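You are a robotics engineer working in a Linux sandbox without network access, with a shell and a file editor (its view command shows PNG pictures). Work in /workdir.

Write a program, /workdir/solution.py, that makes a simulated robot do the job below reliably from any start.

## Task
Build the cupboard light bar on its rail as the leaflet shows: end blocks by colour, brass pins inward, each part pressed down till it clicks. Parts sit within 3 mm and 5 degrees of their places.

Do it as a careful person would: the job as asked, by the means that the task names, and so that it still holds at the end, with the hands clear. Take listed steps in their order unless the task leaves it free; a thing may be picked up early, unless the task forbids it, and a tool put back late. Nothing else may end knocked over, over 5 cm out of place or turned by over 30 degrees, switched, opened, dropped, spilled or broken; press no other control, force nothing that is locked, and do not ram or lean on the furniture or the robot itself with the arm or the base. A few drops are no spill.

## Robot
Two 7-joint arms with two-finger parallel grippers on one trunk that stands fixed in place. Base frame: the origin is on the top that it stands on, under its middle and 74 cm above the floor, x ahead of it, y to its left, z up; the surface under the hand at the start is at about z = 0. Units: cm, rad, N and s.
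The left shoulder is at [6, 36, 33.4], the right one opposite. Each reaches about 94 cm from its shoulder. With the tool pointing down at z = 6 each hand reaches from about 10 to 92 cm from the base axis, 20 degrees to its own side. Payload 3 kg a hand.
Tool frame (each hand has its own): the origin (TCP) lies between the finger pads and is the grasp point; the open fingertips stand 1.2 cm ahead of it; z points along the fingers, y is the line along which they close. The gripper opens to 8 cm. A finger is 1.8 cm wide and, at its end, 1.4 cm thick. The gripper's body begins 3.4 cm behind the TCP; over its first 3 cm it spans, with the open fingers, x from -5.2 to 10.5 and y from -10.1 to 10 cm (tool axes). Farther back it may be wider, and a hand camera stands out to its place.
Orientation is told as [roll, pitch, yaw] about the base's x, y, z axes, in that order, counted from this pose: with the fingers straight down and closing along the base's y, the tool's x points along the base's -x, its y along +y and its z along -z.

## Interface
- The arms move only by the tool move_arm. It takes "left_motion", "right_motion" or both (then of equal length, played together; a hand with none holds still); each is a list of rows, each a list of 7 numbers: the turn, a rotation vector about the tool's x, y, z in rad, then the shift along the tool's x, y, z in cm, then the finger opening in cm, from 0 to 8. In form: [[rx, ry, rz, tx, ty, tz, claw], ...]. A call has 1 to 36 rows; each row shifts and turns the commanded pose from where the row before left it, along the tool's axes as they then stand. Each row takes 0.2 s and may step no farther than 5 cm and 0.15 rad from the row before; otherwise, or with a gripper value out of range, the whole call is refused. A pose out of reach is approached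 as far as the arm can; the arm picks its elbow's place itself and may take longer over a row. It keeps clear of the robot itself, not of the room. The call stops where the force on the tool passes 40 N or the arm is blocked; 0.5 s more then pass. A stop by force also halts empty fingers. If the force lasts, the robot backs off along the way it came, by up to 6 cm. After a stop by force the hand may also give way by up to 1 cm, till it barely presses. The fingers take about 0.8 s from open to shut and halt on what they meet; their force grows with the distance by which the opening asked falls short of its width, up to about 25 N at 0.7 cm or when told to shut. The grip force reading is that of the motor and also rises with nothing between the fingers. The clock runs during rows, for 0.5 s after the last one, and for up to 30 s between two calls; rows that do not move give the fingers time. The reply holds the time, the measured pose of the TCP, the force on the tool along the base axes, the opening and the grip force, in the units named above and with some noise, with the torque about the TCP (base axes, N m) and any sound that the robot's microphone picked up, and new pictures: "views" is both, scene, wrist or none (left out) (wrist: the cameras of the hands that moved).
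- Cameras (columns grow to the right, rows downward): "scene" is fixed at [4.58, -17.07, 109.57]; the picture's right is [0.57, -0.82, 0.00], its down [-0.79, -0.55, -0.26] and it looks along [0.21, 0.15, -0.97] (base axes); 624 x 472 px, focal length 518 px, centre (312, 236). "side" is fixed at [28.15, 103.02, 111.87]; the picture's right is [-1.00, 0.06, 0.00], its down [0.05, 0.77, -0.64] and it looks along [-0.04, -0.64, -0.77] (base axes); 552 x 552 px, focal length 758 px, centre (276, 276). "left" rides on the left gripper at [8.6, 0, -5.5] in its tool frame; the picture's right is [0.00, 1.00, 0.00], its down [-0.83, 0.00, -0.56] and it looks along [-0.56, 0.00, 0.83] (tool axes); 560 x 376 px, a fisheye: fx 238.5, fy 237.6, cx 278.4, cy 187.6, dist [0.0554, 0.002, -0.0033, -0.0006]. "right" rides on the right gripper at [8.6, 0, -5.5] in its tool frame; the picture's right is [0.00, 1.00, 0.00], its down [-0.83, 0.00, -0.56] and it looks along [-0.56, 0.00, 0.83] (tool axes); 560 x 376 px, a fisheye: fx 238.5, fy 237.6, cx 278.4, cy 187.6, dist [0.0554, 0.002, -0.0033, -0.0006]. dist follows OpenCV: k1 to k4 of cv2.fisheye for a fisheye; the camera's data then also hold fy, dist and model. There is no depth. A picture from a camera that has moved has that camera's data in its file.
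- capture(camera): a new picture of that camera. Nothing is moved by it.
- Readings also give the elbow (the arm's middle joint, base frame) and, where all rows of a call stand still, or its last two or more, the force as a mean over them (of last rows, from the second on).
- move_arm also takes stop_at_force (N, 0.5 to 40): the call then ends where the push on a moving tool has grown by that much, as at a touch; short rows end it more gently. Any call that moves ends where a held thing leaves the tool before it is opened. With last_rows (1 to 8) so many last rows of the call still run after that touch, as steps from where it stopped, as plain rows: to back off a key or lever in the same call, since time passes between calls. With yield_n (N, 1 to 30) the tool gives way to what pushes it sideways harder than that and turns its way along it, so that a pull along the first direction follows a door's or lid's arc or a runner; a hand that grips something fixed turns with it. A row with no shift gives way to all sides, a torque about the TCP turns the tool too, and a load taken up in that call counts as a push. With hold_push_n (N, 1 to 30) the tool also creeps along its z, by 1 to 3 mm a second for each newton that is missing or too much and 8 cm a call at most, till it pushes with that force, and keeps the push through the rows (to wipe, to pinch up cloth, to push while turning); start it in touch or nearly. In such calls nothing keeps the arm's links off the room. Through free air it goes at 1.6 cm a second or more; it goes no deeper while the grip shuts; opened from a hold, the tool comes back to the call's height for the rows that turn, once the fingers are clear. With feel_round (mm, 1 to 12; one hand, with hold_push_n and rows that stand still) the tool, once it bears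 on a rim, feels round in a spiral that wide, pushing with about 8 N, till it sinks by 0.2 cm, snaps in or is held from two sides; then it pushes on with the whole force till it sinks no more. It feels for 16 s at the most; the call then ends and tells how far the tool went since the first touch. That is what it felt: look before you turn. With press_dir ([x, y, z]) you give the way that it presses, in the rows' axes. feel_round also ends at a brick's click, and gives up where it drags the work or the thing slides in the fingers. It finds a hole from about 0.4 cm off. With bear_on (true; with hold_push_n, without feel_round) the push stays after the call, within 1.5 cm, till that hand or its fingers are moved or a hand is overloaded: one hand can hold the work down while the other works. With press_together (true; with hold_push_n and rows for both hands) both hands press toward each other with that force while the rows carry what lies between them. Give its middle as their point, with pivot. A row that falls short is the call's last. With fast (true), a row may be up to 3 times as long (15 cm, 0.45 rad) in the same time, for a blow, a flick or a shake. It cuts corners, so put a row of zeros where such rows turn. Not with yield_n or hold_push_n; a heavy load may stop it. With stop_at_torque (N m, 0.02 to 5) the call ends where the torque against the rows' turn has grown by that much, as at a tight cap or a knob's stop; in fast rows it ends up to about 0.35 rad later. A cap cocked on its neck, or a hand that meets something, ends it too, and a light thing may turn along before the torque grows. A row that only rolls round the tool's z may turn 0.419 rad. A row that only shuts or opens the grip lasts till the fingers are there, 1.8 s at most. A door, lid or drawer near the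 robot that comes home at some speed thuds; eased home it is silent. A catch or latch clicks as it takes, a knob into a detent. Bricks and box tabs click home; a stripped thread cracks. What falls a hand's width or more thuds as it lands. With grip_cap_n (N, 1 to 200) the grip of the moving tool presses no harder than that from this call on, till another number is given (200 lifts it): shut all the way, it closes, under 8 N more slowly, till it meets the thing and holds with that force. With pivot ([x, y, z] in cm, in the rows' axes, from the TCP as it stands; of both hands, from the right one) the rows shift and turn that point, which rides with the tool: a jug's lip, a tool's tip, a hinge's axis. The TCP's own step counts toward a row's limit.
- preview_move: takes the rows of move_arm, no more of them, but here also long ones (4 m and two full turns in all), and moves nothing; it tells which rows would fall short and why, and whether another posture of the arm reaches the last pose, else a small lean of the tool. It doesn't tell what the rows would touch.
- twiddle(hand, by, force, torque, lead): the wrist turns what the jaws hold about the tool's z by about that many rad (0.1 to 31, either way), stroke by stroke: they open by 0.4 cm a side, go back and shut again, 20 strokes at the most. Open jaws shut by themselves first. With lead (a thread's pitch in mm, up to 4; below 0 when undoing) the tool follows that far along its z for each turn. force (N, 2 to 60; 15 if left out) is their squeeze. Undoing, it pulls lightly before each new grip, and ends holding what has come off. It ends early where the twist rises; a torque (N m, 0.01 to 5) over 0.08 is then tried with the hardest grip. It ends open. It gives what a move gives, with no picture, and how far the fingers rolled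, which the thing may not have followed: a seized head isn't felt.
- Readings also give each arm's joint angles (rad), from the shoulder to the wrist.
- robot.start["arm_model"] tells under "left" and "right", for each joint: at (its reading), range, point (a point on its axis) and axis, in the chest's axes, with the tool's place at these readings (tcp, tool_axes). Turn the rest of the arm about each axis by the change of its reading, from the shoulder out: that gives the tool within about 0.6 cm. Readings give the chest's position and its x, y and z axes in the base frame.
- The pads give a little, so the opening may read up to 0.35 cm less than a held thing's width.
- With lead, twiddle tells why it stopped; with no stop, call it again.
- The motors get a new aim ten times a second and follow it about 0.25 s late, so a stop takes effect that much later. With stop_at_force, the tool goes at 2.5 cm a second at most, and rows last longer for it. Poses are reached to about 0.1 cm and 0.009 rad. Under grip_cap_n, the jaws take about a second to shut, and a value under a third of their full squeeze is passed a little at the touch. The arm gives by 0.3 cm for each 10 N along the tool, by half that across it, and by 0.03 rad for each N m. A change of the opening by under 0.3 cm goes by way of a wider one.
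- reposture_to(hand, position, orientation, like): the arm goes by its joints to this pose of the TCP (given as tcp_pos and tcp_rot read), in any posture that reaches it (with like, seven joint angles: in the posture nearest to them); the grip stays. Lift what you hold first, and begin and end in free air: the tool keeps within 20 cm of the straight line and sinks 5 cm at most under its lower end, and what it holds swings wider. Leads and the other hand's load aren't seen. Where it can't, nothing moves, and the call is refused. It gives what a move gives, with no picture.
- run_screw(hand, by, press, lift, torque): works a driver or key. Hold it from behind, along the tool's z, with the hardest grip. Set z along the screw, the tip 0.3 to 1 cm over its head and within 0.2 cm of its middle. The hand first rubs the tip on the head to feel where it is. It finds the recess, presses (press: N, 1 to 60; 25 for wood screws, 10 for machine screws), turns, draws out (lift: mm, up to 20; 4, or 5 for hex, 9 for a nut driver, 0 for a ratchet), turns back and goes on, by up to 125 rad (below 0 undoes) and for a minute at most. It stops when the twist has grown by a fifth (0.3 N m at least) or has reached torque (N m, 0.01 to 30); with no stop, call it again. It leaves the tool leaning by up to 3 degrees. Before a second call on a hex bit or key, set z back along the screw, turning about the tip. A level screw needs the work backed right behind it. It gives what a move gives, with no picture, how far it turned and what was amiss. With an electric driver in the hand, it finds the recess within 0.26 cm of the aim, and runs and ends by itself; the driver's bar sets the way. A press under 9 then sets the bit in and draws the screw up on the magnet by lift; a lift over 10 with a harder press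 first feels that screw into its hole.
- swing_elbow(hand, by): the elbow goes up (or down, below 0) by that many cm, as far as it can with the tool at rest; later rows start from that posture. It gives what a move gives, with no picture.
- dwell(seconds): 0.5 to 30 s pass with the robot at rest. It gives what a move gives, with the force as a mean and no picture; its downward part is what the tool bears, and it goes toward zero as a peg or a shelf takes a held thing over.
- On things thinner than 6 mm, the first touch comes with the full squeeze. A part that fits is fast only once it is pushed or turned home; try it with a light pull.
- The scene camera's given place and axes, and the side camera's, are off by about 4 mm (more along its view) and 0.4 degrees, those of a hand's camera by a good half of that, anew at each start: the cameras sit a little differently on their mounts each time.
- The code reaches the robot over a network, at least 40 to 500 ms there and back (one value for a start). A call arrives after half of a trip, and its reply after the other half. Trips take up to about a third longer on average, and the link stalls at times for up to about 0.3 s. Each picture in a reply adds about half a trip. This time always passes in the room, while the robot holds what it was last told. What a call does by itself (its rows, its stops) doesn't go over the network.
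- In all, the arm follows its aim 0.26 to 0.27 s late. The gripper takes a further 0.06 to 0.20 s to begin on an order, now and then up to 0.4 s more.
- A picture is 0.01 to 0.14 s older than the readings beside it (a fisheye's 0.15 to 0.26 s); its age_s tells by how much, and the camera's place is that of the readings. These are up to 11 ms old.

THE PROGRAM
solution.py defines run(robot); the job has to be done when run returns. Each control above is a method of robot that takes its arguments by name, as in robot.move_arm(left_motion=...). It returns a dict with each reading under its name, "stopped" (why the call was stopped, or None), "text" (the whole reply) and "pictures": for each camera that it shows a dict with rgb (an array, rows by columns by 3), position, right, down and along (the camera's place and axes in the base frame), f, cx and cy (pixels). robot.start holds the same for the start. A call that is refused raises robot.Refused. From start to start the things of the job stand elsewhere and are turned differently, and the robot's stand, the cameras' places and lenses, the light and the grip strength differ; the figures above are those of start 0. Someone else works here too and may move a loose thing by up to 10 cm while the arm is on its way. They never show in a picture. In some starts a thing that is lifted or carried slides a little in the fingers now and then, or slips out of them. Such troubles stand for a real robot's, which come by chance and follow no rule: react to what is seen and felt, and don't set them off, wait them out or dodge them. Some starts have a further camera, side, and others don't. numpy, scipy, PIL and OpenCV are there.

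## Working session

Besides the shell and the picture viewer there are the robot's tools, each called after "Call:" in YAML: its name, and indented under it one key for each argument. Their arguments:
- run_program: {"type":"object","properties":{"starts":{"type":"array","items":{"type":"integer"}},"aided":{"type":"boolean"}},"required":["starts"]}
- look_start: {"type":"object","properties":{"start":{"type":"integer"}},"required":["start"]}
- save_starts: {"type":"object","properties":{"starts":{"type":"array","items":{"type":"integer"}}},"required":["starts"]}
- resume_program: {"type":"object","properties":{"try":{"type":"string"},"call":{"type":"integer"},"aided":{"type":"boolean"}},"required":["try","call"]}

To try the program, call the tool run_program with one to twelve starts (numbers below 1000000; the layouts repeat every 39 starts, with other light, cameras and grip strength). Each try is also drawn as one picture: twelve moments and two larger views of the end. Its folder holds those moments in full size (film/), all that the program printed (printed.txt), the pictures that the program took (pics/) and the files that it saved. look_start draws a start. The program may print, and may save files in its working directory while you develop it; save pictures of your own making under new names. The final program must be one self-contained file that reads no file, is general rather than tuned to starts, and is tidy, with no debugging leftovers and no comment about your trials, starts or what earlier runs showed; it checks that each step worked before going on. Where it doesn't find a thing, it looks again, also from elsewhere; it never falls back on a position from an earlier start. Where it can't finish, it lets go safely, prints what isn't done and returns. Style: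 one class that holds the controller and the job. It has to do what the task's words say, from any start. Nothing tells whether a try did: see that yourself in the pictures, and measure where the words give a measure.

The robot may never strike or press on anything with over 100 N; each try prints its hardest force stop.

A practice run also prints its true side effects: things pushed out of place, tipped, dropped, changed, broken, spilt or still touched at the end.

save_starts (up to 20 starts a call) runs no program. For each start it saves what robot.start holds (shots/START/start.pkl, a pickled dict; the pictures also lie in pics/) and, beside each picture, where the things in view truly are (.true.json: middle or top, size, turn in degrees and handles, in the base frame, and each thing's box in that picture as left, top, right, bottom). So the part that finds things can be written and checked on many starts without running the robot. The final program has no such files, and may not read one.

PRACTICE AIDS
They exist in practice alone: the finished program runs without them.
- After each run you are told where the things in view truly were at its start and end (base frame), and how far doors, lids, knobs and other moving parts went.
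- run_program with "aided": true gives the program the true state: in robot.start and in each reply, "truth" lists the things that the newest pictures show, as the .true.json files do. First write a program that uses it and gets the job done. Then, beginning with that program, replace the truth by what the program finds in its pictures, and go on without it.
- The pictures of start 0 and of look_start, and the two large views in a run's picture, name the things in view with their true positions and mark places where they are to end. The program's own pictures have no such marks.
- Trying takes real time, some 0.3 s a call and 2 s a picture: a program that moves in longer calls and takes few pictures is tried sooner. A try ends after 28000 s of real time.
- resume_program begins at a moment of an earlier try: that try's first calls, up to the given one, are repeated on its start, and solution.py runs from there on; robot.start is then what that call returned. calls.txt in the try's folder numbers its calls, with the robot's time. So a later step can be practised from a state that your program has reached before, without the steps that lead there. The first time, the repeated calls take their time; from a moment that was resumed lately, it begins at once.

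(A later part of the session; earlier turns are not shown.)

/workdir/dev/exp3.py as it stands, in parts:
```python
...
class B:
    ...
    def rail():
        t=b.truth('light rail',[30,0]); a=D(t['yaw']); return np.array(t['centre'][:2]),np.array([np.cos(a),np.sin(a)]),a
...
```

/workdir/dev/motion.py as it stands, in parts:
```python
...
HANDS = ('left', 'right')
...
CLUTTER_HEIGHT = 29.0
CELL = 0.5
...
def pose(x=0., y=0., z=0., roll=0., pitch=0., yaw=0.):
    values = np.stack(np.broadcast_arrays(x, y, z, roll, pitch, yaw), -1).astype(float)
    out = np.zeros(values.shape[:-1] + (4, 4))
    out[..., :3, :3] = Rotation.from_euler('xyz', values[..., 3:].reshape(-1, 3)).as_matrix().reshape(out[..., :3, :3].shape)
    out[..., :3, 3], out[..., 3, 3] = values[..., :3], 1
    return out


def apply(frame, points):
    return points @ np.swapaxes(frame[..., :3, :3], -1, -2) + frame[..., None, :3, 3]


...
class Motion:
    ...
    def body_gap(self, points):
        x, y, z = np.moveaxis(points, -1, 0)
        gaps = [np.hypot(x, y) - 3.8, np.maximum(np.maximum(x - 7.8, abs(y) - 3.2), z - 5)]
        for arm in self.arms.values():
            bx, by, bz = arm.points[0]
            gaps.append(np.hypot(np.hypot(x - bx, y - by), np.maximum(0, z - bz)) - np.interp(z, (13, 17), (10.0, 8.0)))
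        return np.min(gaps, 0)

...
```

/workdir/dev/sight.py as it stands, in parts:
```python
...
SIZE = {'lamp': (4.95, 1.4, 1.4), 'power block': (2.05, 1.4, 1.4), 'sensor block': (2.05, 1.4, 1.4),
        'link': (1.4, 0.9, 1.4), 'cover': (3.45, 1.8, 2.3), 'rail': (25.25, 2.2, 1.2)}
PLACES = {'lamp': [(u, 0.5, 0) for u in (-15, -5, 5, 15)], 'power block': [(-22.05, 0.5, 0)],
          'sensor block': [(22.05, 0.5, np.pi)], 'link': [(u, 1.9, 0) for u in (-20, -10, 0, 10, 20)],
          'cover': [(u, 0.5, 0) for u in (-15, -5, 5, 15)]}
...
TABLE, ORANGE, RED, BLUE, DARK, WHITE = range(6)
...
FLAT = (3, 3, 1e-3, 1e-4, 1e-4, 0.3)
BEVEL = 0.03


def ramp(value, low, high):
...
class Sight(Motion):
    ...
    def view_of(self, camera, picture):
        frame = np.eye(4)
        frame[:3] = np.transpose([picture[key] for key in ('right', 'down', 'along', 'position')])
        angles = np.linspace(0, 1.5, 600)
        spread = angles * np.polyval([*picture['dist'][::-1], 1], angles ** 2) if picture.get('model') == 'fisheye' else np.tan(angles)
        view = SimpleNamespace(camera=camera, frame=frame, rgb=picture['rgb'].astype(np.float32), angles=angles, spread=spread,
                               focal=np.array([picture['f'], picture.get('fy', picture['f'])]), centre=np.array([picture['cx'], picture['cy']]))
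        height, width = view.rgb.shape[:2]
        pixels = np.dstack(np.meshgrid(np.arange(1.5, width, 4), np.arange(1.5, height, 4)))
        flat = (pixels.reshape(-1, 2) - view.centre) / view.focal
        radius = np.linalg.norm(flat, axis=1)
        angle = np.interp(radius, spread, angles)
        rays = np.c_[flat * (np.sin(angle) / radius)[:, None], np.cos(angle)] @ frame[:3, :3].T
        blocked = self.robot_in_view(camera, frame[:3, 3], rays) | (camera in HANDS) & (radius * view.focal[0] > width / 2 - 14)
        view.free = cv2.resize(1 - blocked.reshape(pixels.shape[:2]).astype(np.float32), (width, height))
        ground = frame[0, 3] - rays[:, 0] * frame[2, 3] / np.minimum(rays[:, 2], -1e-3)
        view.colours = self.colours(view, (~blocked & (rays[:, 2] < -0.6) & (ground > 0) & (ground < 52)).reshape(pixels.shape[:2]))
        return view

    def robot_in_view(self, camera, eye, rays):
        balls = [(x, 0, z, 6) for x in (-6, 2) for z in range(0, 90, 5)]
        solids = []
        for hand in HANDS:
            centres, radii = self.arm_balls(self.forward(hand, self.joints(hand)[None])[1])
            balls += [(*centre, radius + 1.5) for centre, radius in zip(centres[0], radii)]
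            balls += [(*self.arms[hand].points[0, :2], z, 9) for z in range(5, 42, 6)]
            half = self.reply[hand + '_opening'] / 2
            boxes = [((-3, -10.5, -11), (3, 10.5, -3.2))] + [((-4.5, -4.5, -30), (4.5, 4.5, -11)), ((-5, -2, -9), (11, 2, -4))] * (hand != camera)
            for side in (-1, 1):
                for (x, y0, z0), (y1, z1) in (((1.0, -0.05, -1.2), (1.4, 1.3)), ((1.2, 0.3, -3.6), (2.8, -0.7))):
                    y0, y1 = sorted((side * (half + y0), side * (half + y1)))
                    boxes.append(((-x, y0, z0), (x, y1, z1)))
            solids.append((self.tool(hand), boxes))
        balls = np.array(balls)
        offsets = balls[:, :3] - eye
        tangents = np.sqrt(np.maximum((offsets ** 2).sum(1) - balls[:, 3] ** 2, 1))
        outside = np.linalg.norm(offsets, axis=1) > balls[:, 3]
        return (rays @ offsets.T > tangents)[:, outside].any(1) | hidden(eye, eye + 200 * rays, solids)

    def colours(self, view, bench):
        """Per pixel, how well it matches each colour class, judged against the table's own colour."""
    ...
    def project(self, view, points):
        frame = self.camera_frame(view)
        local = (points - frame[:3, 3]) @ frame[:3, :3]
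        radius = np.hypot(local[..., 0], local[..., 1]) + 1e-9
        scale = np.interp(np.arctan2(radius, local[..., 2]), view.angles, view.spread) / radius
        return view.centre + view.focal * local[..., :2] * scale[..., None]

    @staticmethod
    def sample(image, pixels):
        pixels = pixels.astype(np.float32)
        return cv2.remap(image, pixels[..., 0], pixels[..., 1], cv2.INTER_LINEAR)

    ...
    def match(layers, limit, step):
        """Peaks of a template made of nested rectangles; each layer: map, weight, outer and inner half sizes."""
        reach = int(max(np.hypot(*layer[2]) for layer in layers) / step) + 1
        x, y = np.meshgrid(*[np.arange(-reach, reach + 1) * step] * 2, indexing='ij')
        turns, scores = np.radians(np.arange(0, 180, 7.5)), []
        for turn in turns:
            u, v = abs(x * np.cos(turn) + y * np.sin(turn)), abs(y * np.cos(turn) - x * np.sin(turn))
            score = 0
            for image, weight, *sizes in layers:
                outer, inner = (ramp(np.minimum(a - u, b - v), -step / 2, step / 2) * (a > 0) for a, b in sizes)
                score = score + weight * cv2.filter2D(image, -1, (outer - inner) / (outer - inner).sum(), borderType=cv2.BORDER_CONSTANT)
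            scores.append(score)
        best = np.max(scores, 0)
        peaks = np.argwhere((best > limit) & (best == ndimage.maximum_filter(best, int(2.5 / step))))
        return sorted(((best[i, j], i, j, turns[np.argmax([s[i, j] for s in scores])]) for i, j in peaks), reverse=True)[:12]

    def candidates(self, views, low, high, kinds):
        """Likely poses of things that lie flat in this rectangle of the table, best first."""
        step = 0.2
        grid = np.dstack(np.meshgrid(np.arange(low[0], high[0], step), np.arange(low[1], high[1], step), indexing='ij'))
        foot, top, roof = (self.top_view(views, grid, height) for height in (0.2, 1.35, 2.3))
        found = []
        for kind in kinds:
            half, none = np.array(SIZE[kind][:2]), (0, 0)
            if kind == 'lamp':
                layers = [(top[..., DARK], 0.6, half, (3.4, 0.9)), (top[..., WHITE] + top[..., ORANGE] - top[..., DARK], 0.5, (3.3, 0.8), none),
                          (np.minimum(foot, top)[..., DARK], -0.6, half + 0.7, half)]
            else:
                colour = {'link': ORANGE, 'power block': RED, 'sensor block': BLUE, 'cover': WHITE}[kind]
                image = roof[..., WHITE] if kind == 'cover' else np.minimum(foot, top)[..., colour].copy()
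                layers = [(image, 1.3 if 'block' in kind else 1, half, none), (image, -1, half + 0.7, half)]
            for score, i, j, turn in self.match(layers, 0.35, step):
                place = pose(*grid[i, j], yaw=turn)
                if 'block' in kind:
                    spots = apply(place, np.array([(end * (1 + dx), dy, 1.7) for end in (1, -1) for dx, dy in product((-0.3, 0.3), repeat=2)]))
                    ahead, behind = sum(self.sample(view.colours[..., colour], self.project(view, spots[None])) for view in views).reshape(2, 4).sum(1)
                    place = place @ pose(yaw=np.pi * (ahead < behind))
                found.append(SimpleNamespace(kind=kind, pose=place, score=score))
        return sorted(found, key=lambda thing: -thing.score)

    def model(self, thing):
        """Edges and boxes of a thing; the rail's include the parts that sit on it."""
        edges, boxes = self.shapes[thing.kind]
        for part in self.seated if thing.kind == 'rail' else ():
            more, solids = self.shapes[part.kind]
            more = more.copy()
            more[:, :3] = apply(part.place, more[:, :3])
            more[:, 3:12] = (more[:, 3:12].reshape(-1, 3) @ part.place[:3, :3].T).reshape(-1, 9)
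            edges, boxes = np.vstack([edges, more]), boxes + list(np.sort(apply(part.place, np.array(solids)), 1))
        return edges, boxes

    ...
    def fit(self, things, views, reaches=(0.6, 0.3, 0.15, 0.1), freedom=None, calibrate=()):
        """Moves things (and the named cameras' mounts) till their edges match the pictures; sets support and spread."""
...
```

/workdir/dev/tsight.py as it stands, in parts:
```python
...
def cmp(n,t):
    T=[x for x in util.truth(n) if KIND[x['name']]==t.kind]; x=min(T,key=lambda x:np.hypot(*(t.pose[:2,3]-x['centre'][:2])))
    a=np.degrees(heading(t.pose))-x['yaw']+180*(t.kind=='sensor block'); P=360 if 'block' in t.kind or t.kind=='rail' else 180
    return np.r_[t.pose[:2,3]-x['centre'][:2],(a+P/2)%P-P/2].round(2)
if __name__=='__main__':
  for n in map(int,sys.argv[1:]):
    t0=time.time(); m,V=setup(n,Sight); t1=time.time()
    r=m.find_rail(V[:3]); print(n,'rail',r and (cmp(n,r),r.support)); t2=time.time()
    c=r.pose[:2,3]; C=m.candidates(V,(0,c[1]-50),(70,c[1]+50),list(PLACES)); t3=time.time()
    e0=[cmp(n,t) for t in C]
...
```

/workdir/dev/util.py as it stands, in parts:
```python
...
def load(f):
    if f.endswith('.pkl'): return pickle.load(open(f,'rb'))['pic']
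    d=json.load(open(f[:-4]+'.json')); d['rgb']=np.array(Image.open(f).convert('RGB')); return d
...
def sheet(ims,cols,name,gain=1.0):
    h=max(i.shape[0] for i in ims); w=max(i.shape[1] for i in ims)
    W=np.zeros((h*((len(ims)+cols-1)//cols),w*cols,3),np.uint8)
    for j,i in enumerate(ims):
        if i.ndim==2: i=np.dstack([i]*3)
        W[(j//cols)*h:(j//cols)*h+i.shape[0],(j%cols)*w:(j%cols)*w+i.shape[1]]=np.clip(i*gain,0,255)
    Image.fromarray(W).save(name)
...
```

View /workdir/dev/a.png

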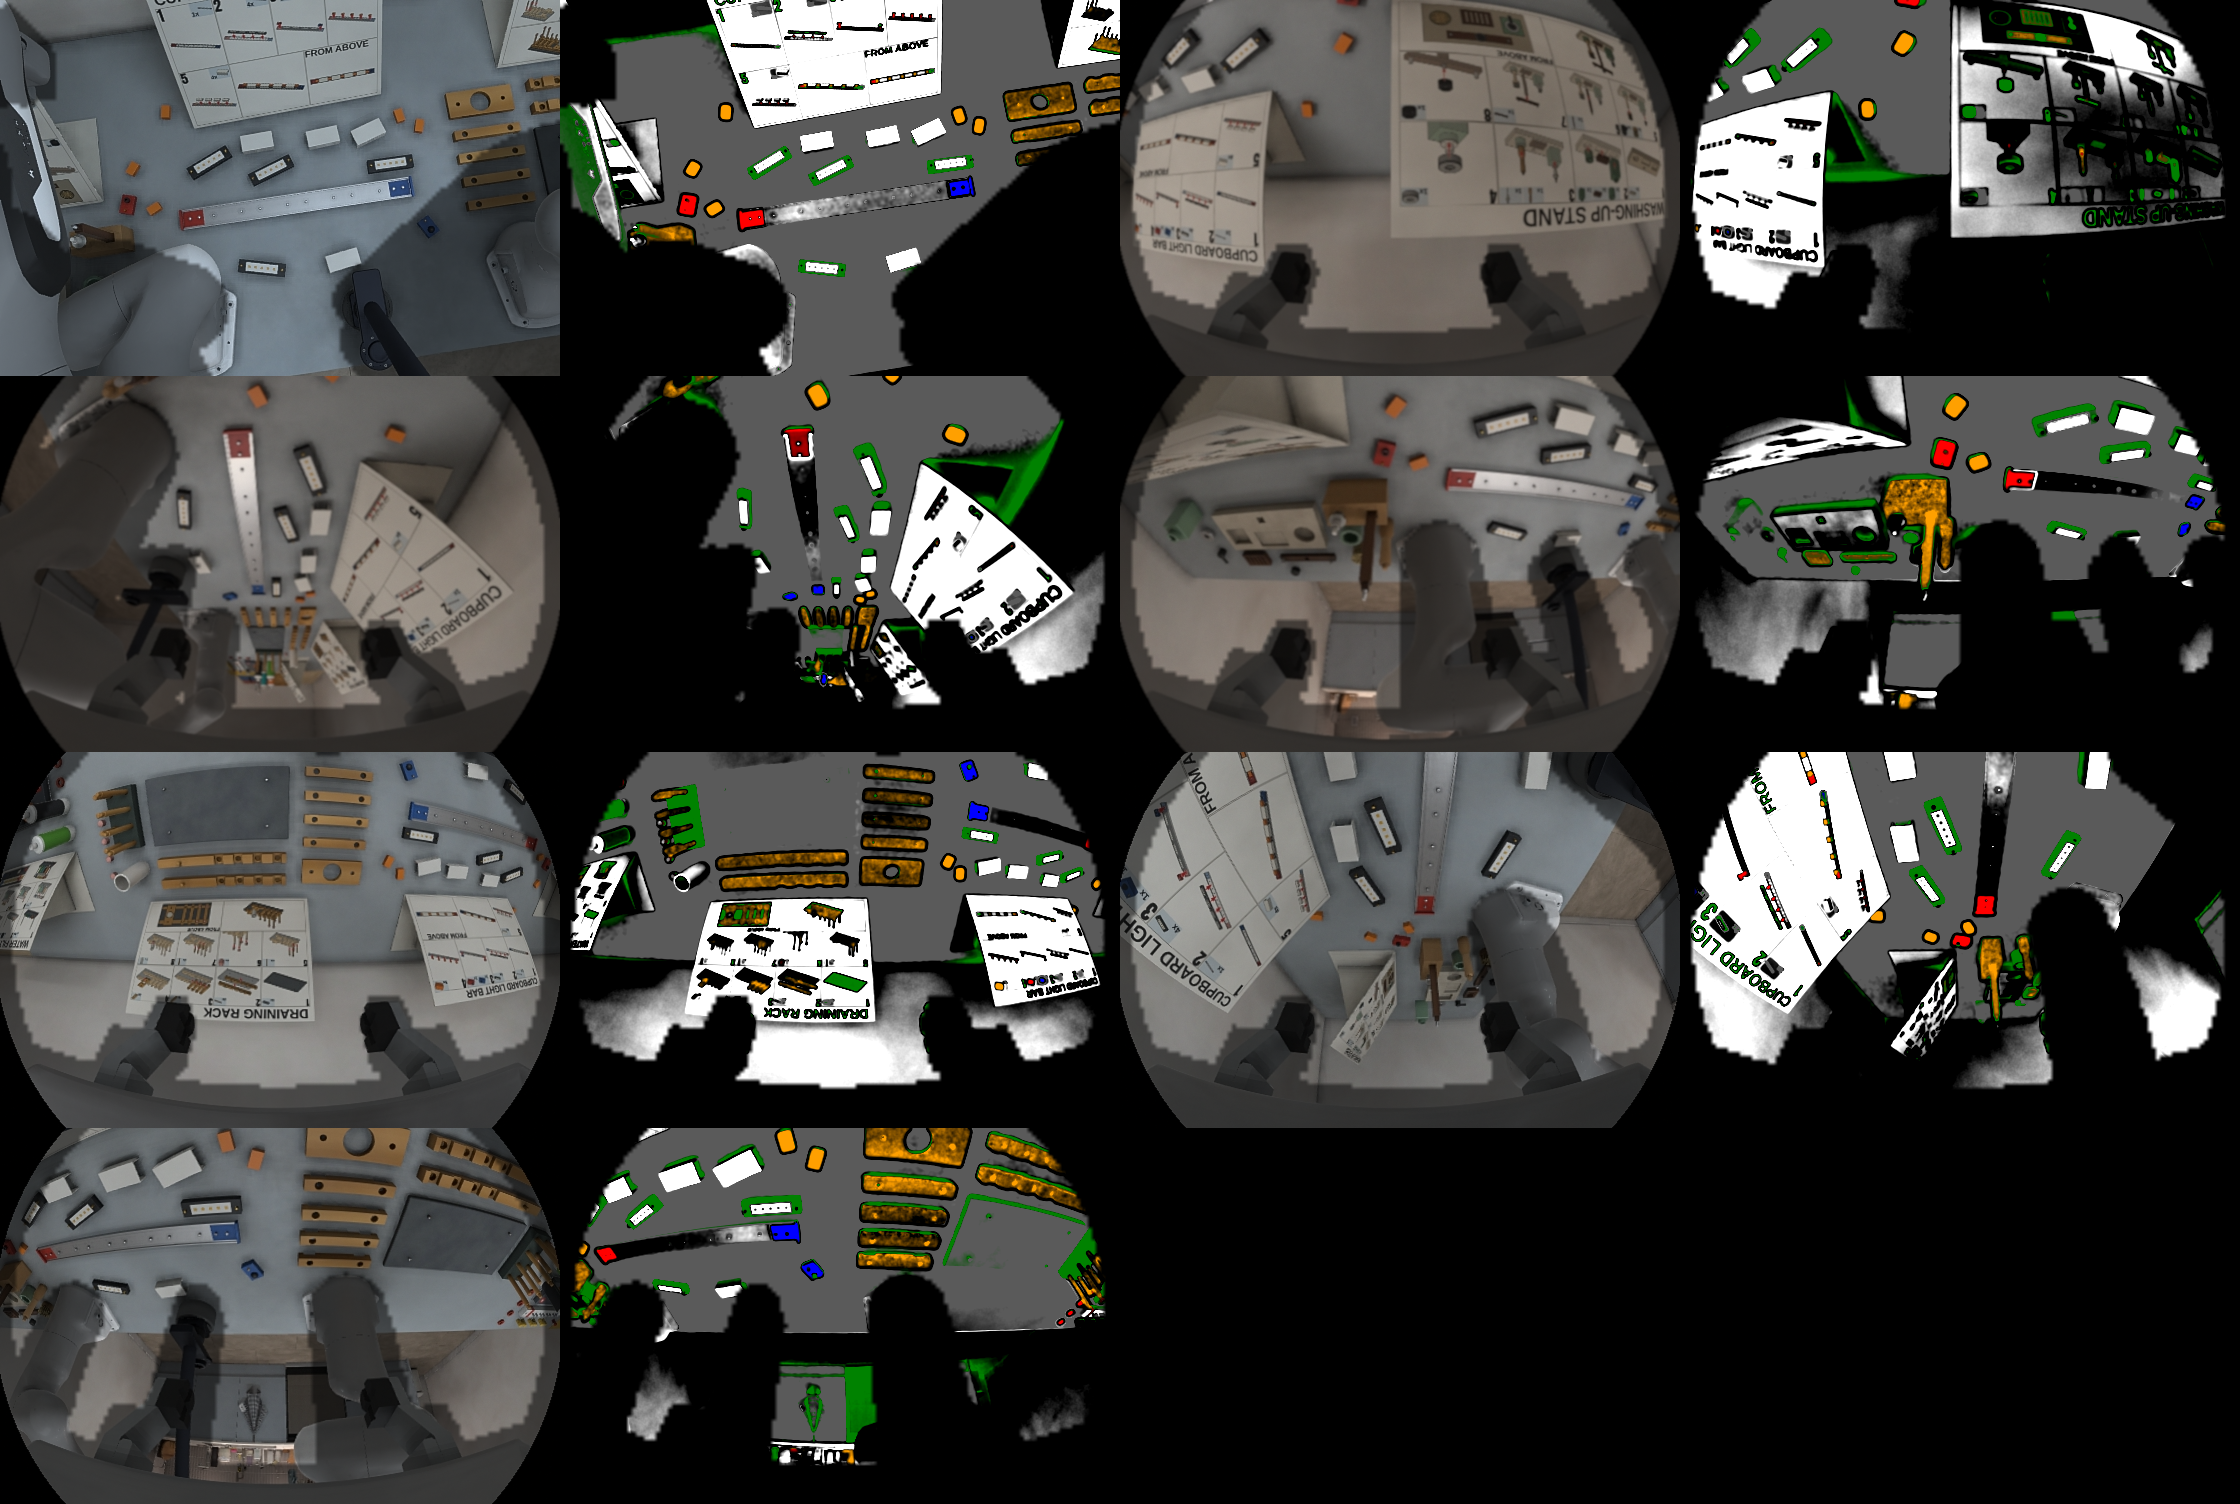

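```bash
cd /workdir/dev; ls ../runs/005_start4/*.pkl | xargs -n1 basename | tr '\n' ' '; cat > /tmp/t.py <<'E'
import sys; sys.path.insert(0,'/workdir/dev')
from util import *
ims=[load(f'/workdir/runs/005_start4/{f}.pkl')['rgb'] for f in ('power5pre','power5hover','sensor6pre','sensor6hover','lamp2hover','link9hover','opal13pre','opal13hover','opal13after')]
sheet(ims,3,'a.png',1.2)
E
python3 /tmp/t.py
```

```text
lamp1after.pkl lamp1hover.pkl lamp1pre.pkl lamp2after.pkl lamp2hover.pkl lamp2pre.pkl lamp3after.pkl lamp3hover.pkl lamp3pre.pkl lamp4after.pkl lamp4hover.pkl lamp4pre.pkl link10after.pkl link10hover.pkl link10pre.pkl link11after.pkl link11hover.pkl link11pre.pkl link7after.pkl link7hover.pkl link7pre.pkl link8after.pkl link8hover.pkl link8pre.pkl link9after.pkl link9hover.pkl link9pre.pkl opal12after.pkl opal12hover.pkl opal12pre.pkl opal13after.pkl opal13hover.pkl opal13pre.pkl opal14after.pkl opal14hover.pkl opal14pre.pkl opal15after.pkl opal15hover.pkl opal15pre.pkl power5after.pkl power5hover.pkl power5pre.pkl sensor6after.pkl sensor6hover.pkl sensor6pre.pkl 
```

View /workdir/dev/a.png

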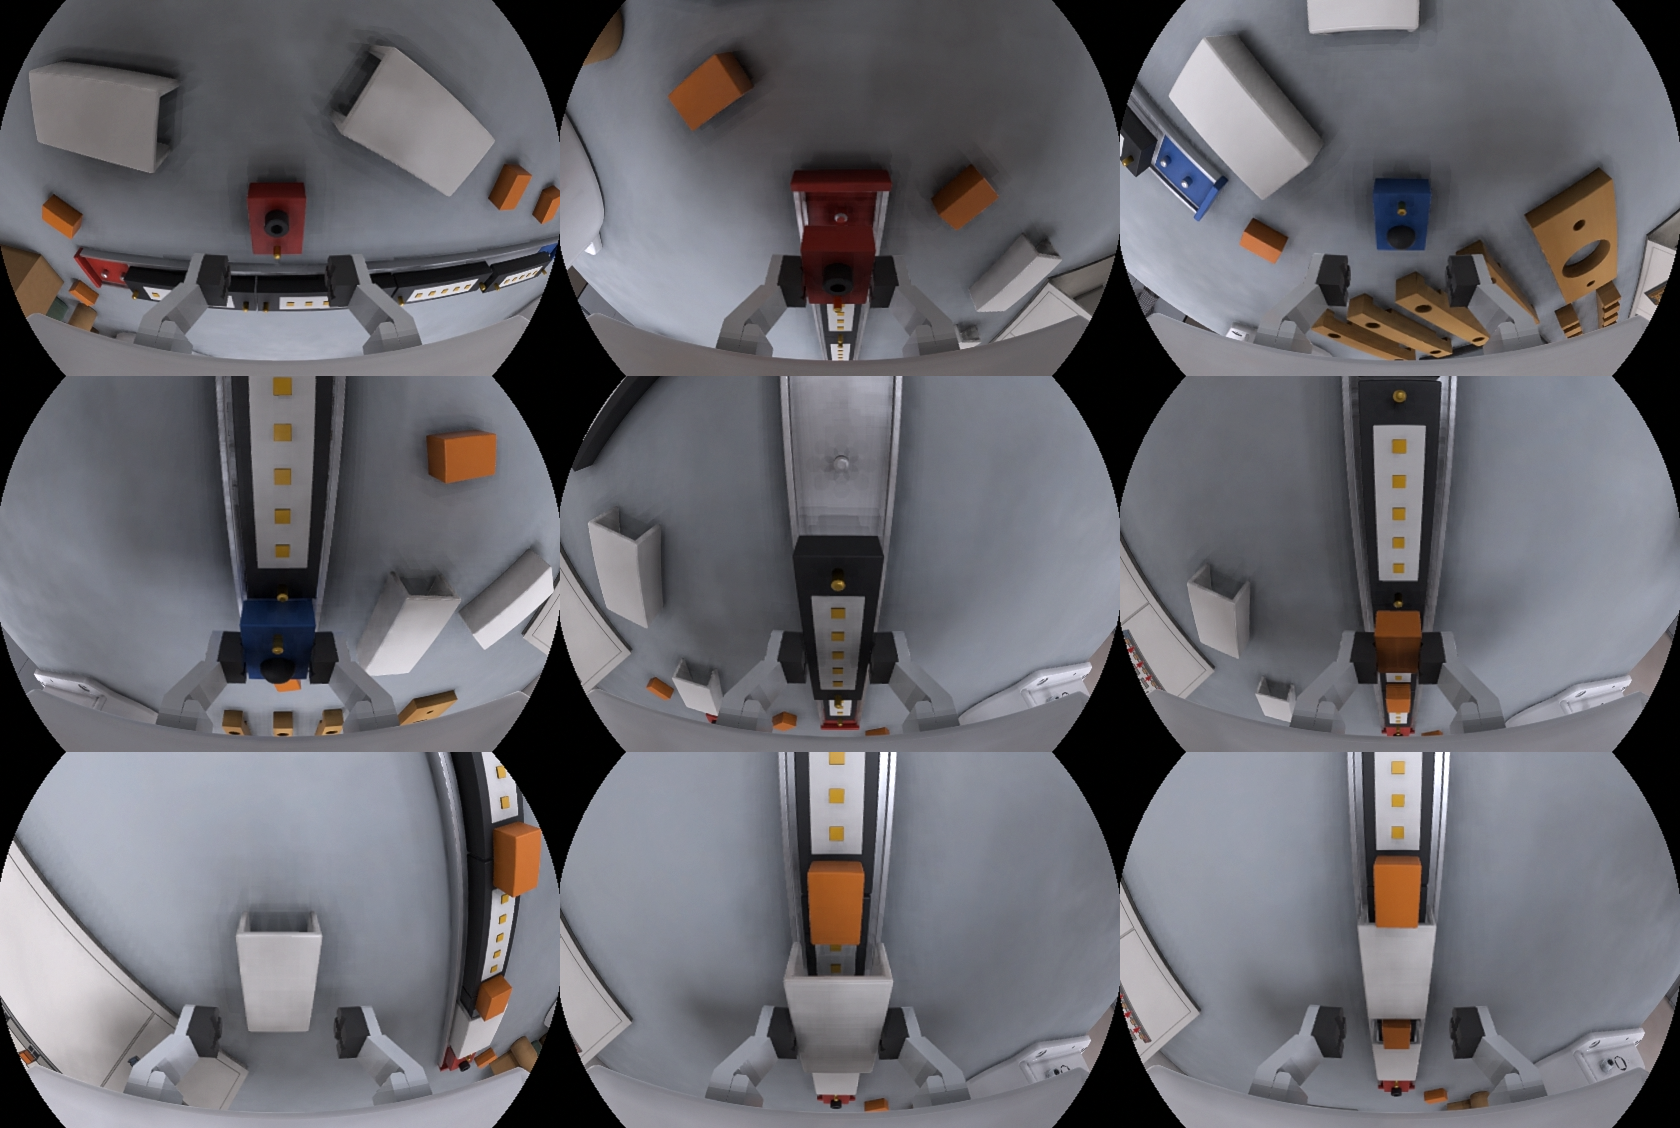

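```bash
cd /workdir/dev; python3 - <<'E'
s=open('sight.py').read()
s=s.replace("balls = [(x, 0, z, 6) for x in (-6, 2) for z in range(0, 90, 5)]","balls = [(0, 0, z, 5) for z in range(2, 45, 4)]")
a=s.index("                layers = [(top[..., DARK], 0.6"); b=s.index("            else:\n                colour =")
s=s[:a]+"""                shade = top[..., DARK] - top[..., WHITE]
                layers = [(shade, 0.7, half, (3.5, 1.0)), (shade, -0.4, (3.3, 0.8), none), (np.minimum(foot, top)[..., DARK], -0.5, half + 0.7, half)]
"""+s[b:]
a=s.index("            for score, i, j, turn in self.match(layers"); b=s.index("    def model(self")
s=s[:a]+'''            found += [SimpleNamespace(kind=kind, pose=pose(*grid[i, j], yaw=turn), score=score) for score, i, j, turn in self.match(layers, 0.4, step)]
        return found

    def find_pin(self, block, views):
        """Turns a block's frame so that its x points at the brass pin, away from the black knob."""
        spots = apply(block.pose, np.array([[(end + dx, dy, 1.8) for dx, dy in product((-0.3, 0, 0.3), repeat=2)] for end in (1, -1)]))
        vote = 0
        for view in views:
            pixels = self.project(view, spots)
            ahead, behind = self.sample(view.rgb, pixels).max(2).mean(1)
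            vote += self.sample(view.free, pixels).min() * (ahead - behind) / np.sum((view.frame[:3, 3] - block.pose[:3, 3]) ** 2) ** 2
        block.pose = block.pose @ pose(yaw=np.pi * (vote < 0))

    def find_parts(self, views, low, high, kinds=tuple(PLACES)):
        """The parts that lie flat on the table within this rectangle, the surest first."""
        parts = []
        for part in self.candidates(views, low, high, kinds):
            u, v, _ = abs(apply(np.linalg.inv(self.rail.pose), part.pose[None, :3, 3])[0])
            if u < 25.5 and v < 2.4:
                continue
            self.fit([part], views, (0.6, 0.3, 0.15))
            if 'block' in part.kind:
                self.find_pin(part, views)
            parts.append(part)
        return sorted((part for part in parts if part.support > 0.4), key=lambda part: -part.support - part.score)

'''+s[b:]
s=s.replace("np.radians(np.arange(0, 180, 7.5))","np.radians(np.arange(0, 180, 10))").replace("        step = 0.2\n","        step = 0.25\n").replace("reverse=True)[:12]","reverse=True)[:8]")
s=s.replace("""        local = (points - frame[:3, 3]) @ frame[:3, :3]
        radius = np.hypot(local[..., 0], local[..., 1]) + 1e-9
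        scale = np.interp(np.arctan2(radius, local[..., 2]), view.angles, view.spread) / radius
        return view.centre + view.focal * local[..., :2] * scale[..., None]
""","""        x, y, z = (frame[:3, :3].T @ (points - frame[:3, 3]).reshape(-1, 3).T)
        radius = np.sqrt(x * x + y * y) + 1e-9
        scale = view.lens(np.minimum(np.arctan2(radius, z), 1.5)) / radius
        return (view.centre + view.focal * np.c_[x * scale, y * scale]).reshape(points.shape[:-1] + (2,))
""")
s=s.replace("""        angles = np.linspace(0, 1.5, 600)
        spread = angles * np.polyval([*picture['dist'][::-1], 1], angles ** 2) if picture.get('model') == 'fisheye' else np.tan(angles)
""","""        lens = (lambda angle: angle * np.polyval([*picture['dist'][::-1], 1], angle * angle)) if picture.get('model') == 'fisheye' else np.tan
""").replace("angles=angles, spread=spread,","lens=lens,").replace("np.interp(radius, spread, angles)","np.interp(radius, lens(np.linspace(0, 1.5, 300)), np.linspace(0, 1.5, 300))")
s+='''
    def table_seen(self, views, points):
        """For each point, whether some view sees the bare table through it."""
        seen = np.zeros(len(points), bool)
        for view in views:
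            open_ = np.flatnonzero(~seen & (points[:, 2] < view.frame[2, 3] - 3))
            pixels = np.rint(self.project(view, points[open_])).astype(int)
            table = np.pad(cv2.erode(view.colours[..., TABLE], np.ones((2, 2))) > 0.6, 1)
            seen[open_] = table[tuple(np.clip(pixels[:, ::-1] + 1, 0, np.subtract(table.shape, 1)).T)]
        return seen

    def find_wall(self, views):
        """The wall stands where the table that is seen ends."""
        grid = np.stack(np.meshgrid(np.arange(0, 100, 0.5), np.arange(-60, 100, 1.), [0.], indexing='ij'), -1)
        counts = self.table_seen(views, grid.reshape(-1, 3)).reshape(grid.shape[:2]).sum(1)
        self.wall = 0.5 * np.argmax(np.r_[np.ones(90), counts[90:] >= 6, 0] == 0)

    def map_room(self, views):
        """Carves away all space through which the table was seen; what is left may be occupied."""
        self.corner = np.array([0, self.rail.pose[1, 3] - 70, CELL])
        shape = (int(self.wall / CELL) + 4, int(140 / CELL), int(CLUTTER_HEIGHT / CELL))
        self.cells = self.corner + CELL * np.moveaxis(np.indices(shape, np.float32), 0, -1)
        ground = self.cells[:, :, 0]
        allowed = (self.body_gap(ground) > 3) & (ground[..., 0] > 3)
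        for thing in [self.rail] + self.loose:
            allowed &= self.box_gap(thing, ground) > 1.3
        solid = np.zeros(shape, bool)
        for level in range(shape[2]):
            solid[allowed, level] = ~self.table_seen(views, self.cells[allowed, level])
            solid[..., level] = ndimage.binary_opening(solid[..., level], np.ones((2, 2)))
            allowed = ndimage.binary_dilation(solid[..., level], np.ones((3, 3)) if level % 3 else None)
        self.solid = solid
        self.room = (ndimage.distance_transform_edt(~solid) * CELL - CELL / 2).astype(np.float32)

    def box_gap(self, thing, points):
        length, width, height = SIZE[thing.kind]
        height = {'rail': 3.3 if self.seated else 1.2, 'link': 1.4}.get(thing.kind, 2.3)
        local = (points - thing.pose[:3, 3]) @ thing.pose[:3, :3] - (0, 0, height / 2)
        outside = abs(local) - (length, width, height / 2)
        return np.linalg.norm(np.maximum(outside, 0), axis=-1) + np.minimum(outside.max(-1), 0)
'''
open('sight.py','w').write(s)
s=open('tsight.py').read()
a=s.index("    c=r.pose[:2,3]; C=")
s=s[:a]+'''    m.rail=r; m.find_wall(V[:3]); w0=m.wall
    m.fit([r],V,(1,.6,.3),calibrate=('scene',))
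    c=r.pose[:2,3]; C=m.find_parts(V,(0,c[1]-50),(68,c[1]+50)); t3=time.time()
    m.fit(C+[r],V,(.3,.15,.1),calibrate=('scene',)+HANDS); t4=time.time()
    E=np.array([cmp(n,t) for t in C]); bad=(np.hypot(E[:,0],E[:,1])>.25)|(abs(E[:,2])>5)
    for t,e,b in zip(C,E,bad):
        if b: print('  BAD %12s %.2f sup %.2f'%(t.kind,t.score,t.support),e,t.pose[:2,3])
    G=[t for t,b in zip(C,bad) if not b]; print('  good',len(G),'min score %.2f sup %.2f'%(min(t.score for t in G),min(t.support for t in G)),'err',E[~bad].mean(0),E[~bad].std(0))
    m.loose=G; m.find_wall(V); m.map_room(V); t5=time.time()
    print('  wall',w0,m.wall,np.diff([t0,t1,t2,t3,t4,t5]).round(1))
    H=(m.solid*np.arange(1,m.solid.shape[2]+1)).max(2)*CELL
    im=cv2.applyColorMap(np.uint8(H/30*255),cv2.COLORMAP_TURBO)[...,::-1].copy(); im[H==0]=60
    for t in G+[r]: im[m.box_gap(t,m.cells[:,:,0])<0]=255
    ims.append(cv2.resize(im[::-1,::-1],None,fx=3,fy=3,interpolation=0))
  util.sheet(ims,2,'a.png')
'''
s=s.replace("  for n in map","  ims=[]\n  for n in map")
open('tsight.py','w').write(s)
E
python3 tsight.py 0 6 21 22 23 26 16 35
```

```text
0 rail (array([-0.16, -0.13,  0.28]), np.float64(0.8395303326810176))
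  good 13 min score 0.55 sup 0.79 err [-0.082  0.075  0.128] [0.035 0.031 0.504]
  wall 75.0 75.0 [2.1 0.1 9.8 1.4 4.4]
6 rail (array([-0.22,  0.21,  0.45]), np.float64(0.676056338028169))
  good 15 min score 0.53 sup 0.69 err [-0.048 -0.031  0.072] [0.034 0.028 0.783]
  wall 74.5 75.0 [0.8 0.1 8.1 1.3 3.8]
21 rail (array([-0.41, -0.06,  0.09]), np.float64(0.7485029940119761))
  good 15 min score 0.63 sup 0.74 err [ 0.073  0.012 -0.137] [0.027 0.027 0.579]
  wall 75.0 75.0 [0.8 0.1 8.8 1.3 3.6]
22 rail (array([ 0.11, -0.47,  0.1 ]), np.float64(0.7214428857715431))
  good 12 min score 0.49 sup 0.74 err [-0.057 -0.023 -0.108] [0.033 0.036 0.721]
  wall 75.0 74.5 [1.3 0.1 9.1 1.  4. ]
23 rail (array([-0.41, -0.1 ,  0.2 ]), np.float64(0.6208695652173913))
  good 15 min score 0.63 sup 0.70 err [ 0.005 -0.034 -0.077] [0.027 0.039 0.461]
  wall 64.5 65.0 [1.1 0.1 9.3 1.1 4.6]
26 rail (array([ 0.61, -0.71, -0.22]), np.float64(0.6208791208791209))
  good 12 min score 0.54 sup 0.64 err [ 0.047  0.018 -0.248] [0.03  0.032 0.721]
  wall 70.0 69.5 [ 1.2  0.1 10.2  1.   4.3]
16 rail (array([-0.03, -0.38,  0.14]), np.float64(0.797244094488189))
  BAD        cover 0.47 sup 0.47 [  2.83 -24.56   0.46] [ 55.631 -43.356]
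  good 13 min score 0.49 sup 0.72 err [-0.066  0.026 -0.369] [0.044 0.033 0.849]
  wall 74.0 74.5 [0.8 0.1 9.3 1.2 4.3]
35 rail (array([-0.44,  0.52,  0.88]), np.float64(0.593939393939394))
  good 15 min score 0.63 sup 0.67 err [-0.071  0.049 -0.037] [0.041 0.032 0.601]
  wall 74.5 74.5 [1.1 0.1 9.3 1.6 4.6]
```

View /workdir/dev/a.png

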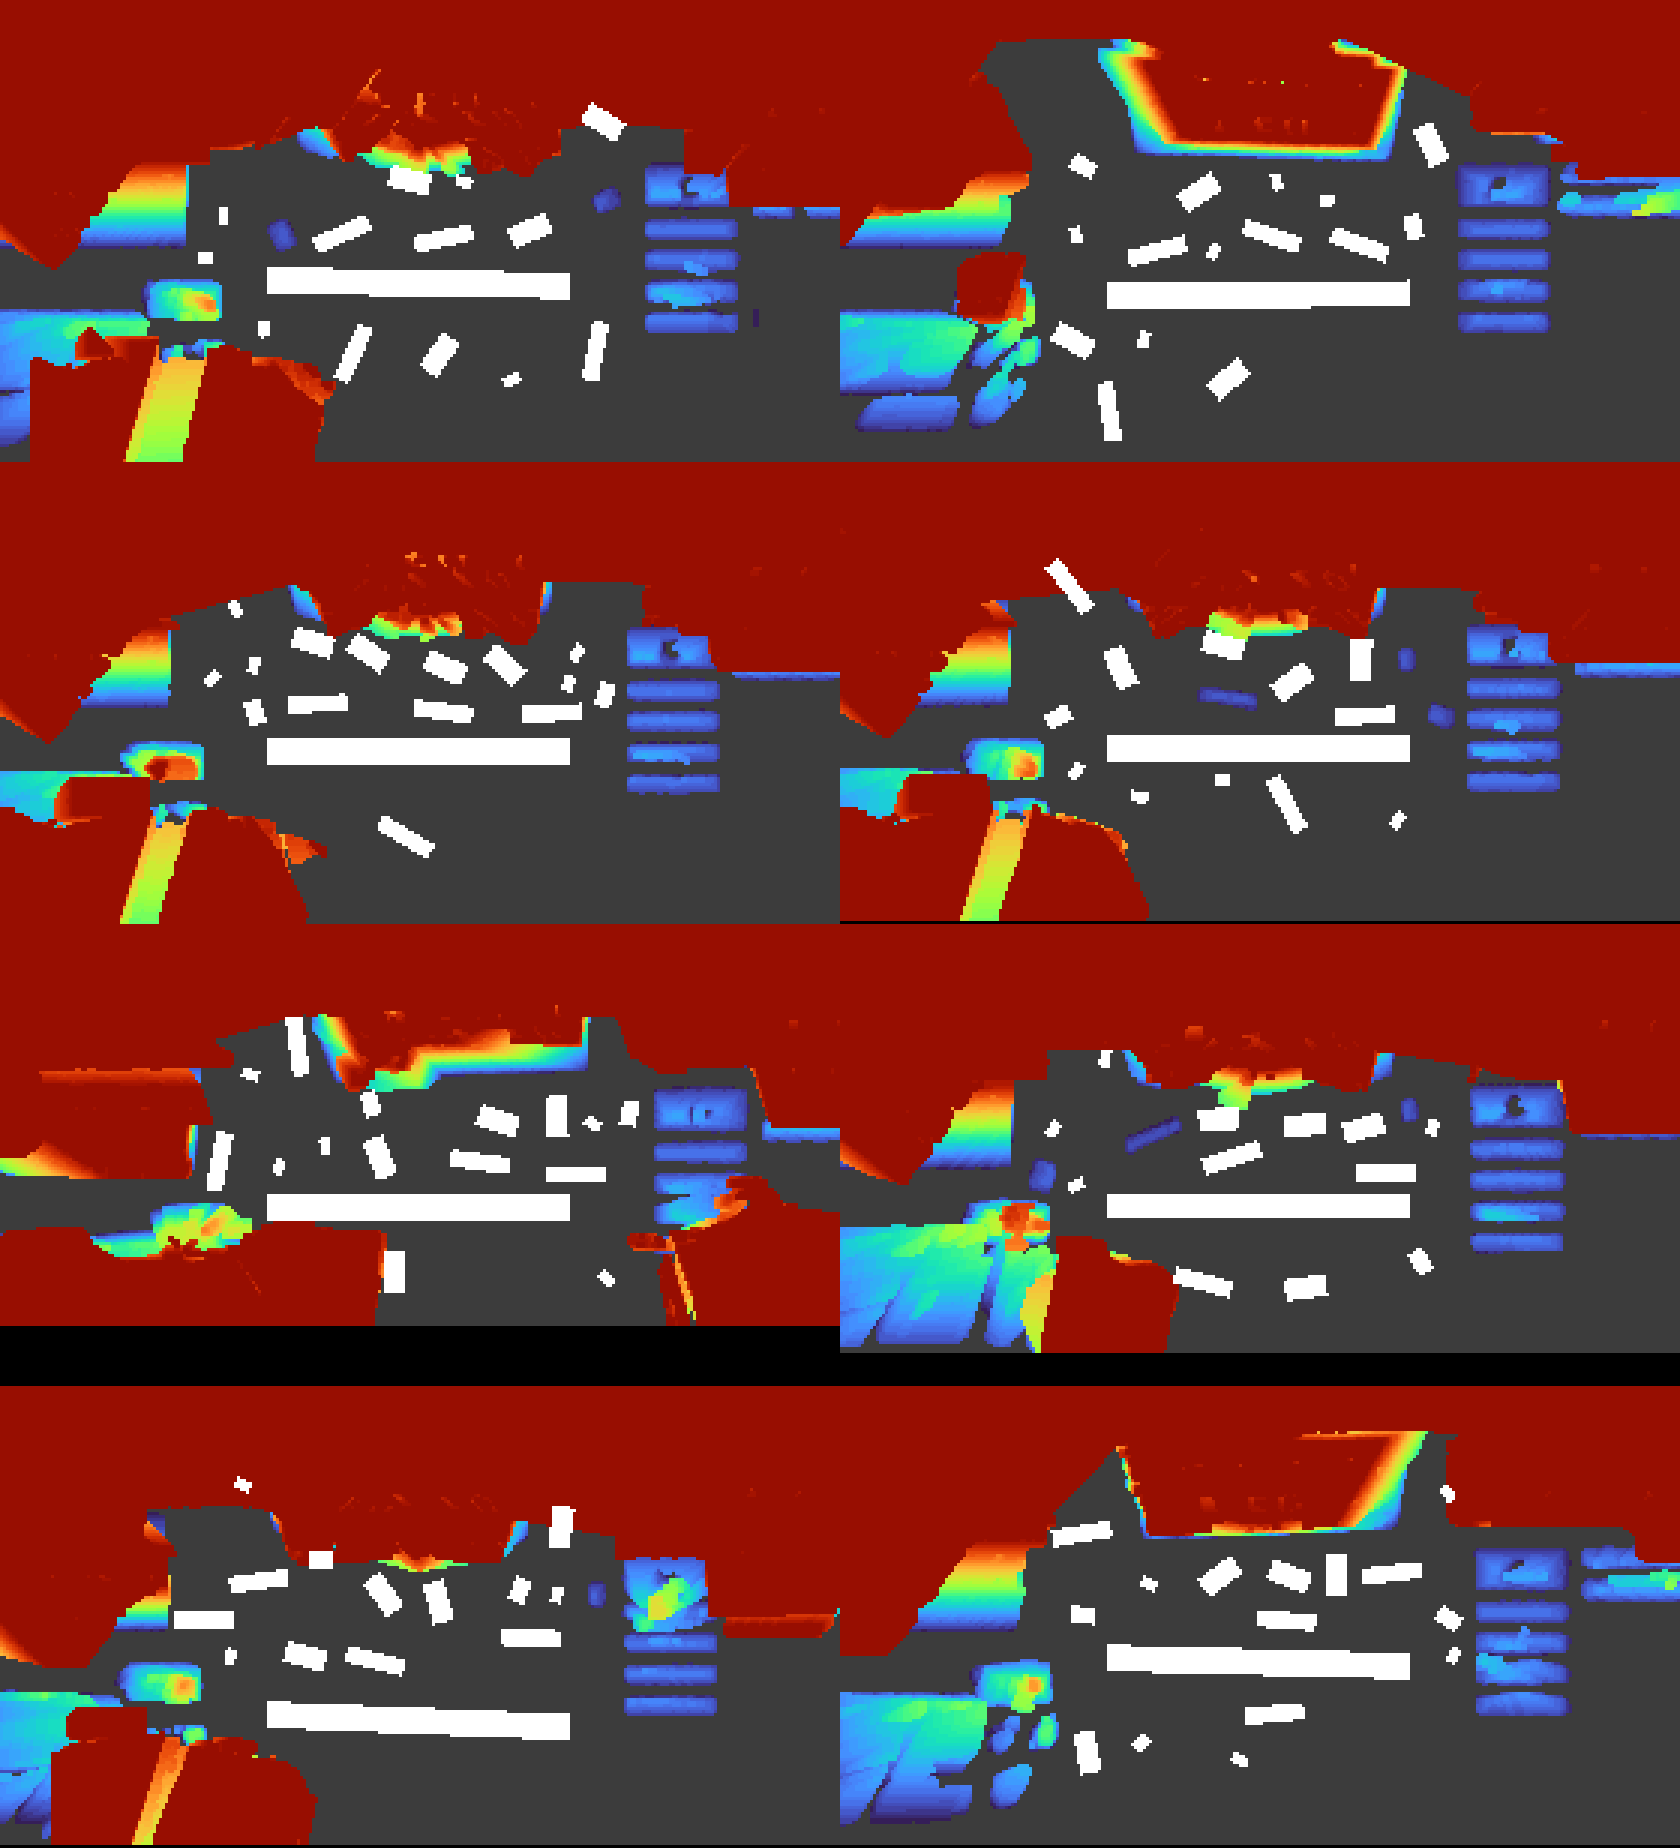

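```bash
cd /workdir/dev; python3 - <<'E'
s=open('sight.py').read()
s=s.replace("""            allowed = ndimage.binary_dilation(solid[..., level], np.ones((3, 3)) if level % 3 else None)
        self.solid = solid
""","""            allowed = solid[..., level].copy()
            if level % 3:
                allowed[1:] |= solid[:-1, :, level]
        self.solid = solid = solid & ~self.over_leaflet(solid[..., 0])
""")
s=s.replace("""    def box_gap(self""",'''    def over_leaflet(self, ground):
        """The cells above the leaning leaflet, which no view can carve; it is known by its long straight foot."""
        x, y = self.cells[:, 0, 0, 0], self.cells[0, :, 0, 1]
        deep = ndimage.binary_opening(ground, np.ones((int(7 / CELL), 1))) & (x > self.rail.pose[0, 3] + 5)[:, None]
        front = np.where(deep.any(0), x[deep.argmax(0)], np.inf)
        runs = ndimage.label(np.r_[abs(np.diff(np.minimum(front, 200))) < 1.6, False] & (front < self.wall - 10))[0]
        for run in range(1, runs.max() + 1):
            rows = np.flatnonzero(runs == run)
            if len(rows) * CELL > 30 and abs(y[rows].mean() - self.rail.pose[1, 3]) < 25:
                line = np.polyfit(y[rows[6:-6]], front[rows[6:-6]], 1)
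                depth = self.cells[..., 0] - np.polyval(line, self.cells[..., 1])
                print('  leaflet', y[rows[[0, -1]]], np.polyval(line, y[rows[[0, -1]]]), np.std(np.polyval(line, y[rows[6:-6]]) - front[rows[6:-6]]))
                beside = abs(self.cells[..., 1] - y[rows].mean()) - len(rows) * CELL / 2
                return (beside < 4) & (depth > -1) & (self.cells[..., 2] > LEAFLET_SLOPE * (depth + 0.6))
        return np.zeros(self.cells.shape[:3], bool)

    def box_gap(self''')
s=s.replace("BEVEL = 0.03\n","BEVEL = 0.03\nLEAFLET_SLOPE = 1.65\n")
s=s.replace("""        return sorted((part for part in parts if""","""        print([(p.kind[:3],round(float(p.score),2),round(float(p.support),2)) for p in parts if p.support<.6])
        return sorted((part for part in parts if""")
open('sight.py','w').write(s)
E
python3 tsight.py 0 22 26 16
```

```text
0 rail (array([-0.16, -0.13,  0.28]), np.float64(0.8395303326810176))
[('lam', 0.62, 0.59), ('lam', 0.55, 0.58), ('pow', 0.7, 0.4), ('sen', 0.68, 0.4), ('lin', 0.66, 0.55), ('lin', 0.65, 0.52), ('lin', 0.62, 0.53), ('lin', 0.6, 0.43), ('lin', 0.49, 0.0), ('cov', 0.76, 0.51), ('cov', 0.75, 0.55), ('cov', 0.52, 0.35), ('cov', 0.52, 0.35)]
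  good 13 min score 0.55 sup 0.79 err [-0.082  0.075  0.128] [0.035 0.031 0.504]
  wall 75.0 75.0 [ 1.7  0.2 10.5  1.6  3.8]
22 rail (array([ 0.11, -0.47,  0.1 ]), np.float64(0.7214428857715431))
[('lam', 0.54, 0.55), ('lam', 0.52, 0.47), ('lam', 0.49, 0.55), ('lam', 0.48, 0.39), ('pow', 0.75, 0.44), ('sen', 0.73, 0.4), ('lin', 0.64, 0.5), ('lin', 0.64, 0.42), ('lin', 0.63, 0.36), ('lin', 0.6, 0.44), ('lin', 0.58, 0.41), ('lin', 0.48, 0.0), ('cov', 0.72, 0.55), ('cov', 0.7, 0.5), ('cov', 0.68, 0.52), ('cov', 0.68, 0.49)]
  good 12 min score 0.49 sup 0.74 err [-0.057 -0.023 -0.108] [0.033 0.036 0.721]
  wall 75.0 74.5 [ 1.   0.1 10.8  1.4  4.1]
26 rail (array([ 0.61, -0.71, -0.22]), np.float64(0.6208791208791209))
[('lam', 0.62, 0.53), ('lam', 0.58, 0.44), ('lam', 0.54, 0.43), ('lam', 0.5, 0.3), ('pow', 0.88, 0.4), ('sen', 0.67, 0.45), ('lin', 0.66, 0.54), ('lin', 0.66, 0.45), ('lin', 0.64, 0.55), ('lin', 0.64, 0.37), ('lin', 0.64, 0.47), ('cov', 0.75, 0.49), ('cov', 0.75, 0.54), ('cov', 0.74, 0.4), ('cov', 0.74, 0.47), ('cov', 0.47, 0.0), ('cov', 0.42, 0.31)]
  good 12 min score 0.54 sup 0.64 err [ 0.047  0.018 -0.248] [0.03  0.032 0.721]
  leaflet [-10.809  32.191] [45.975 44.318] 0.15694732888134916
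  wall 70.0 69.5 [ 1.1  0.1 10.2  1.1  3.6]
16 rail (array([-0.03, -0.38,  0.14]), np.float64(0.797244094488189))
[('lam', 0.64, 0.59), ('lam', 0.58, 0.45), ('lam', 0.52, 0.59), ('lin', 0.64, 0.56), ('lin', 0.64, 0.39), ('lin', 0.63, 0.4), ('cov', 0.74, 0.59), ('cov', 0.73, 0.54), ('cov', 0.73, 0.58), ('cov', 0.47, 0.44), ('cov', 0.46, 0.38), ('cov', 0.42, 0.34)]
  BAD        cover 0.47 sup 0.47 [  2.83 -24.56   0.46] [ 55.631 -43.356]
  good 13 min score 0.49 sup 0.72 err [-0.066  0.026 -0.369] [0.044 0.033 0.849]
  leaflet [-12.905  29.095] [50.628 52.632] 0.14703803808289162
  wall 74.0 74.5 [0.9 0.1 9.6 1.1 3.4]
```

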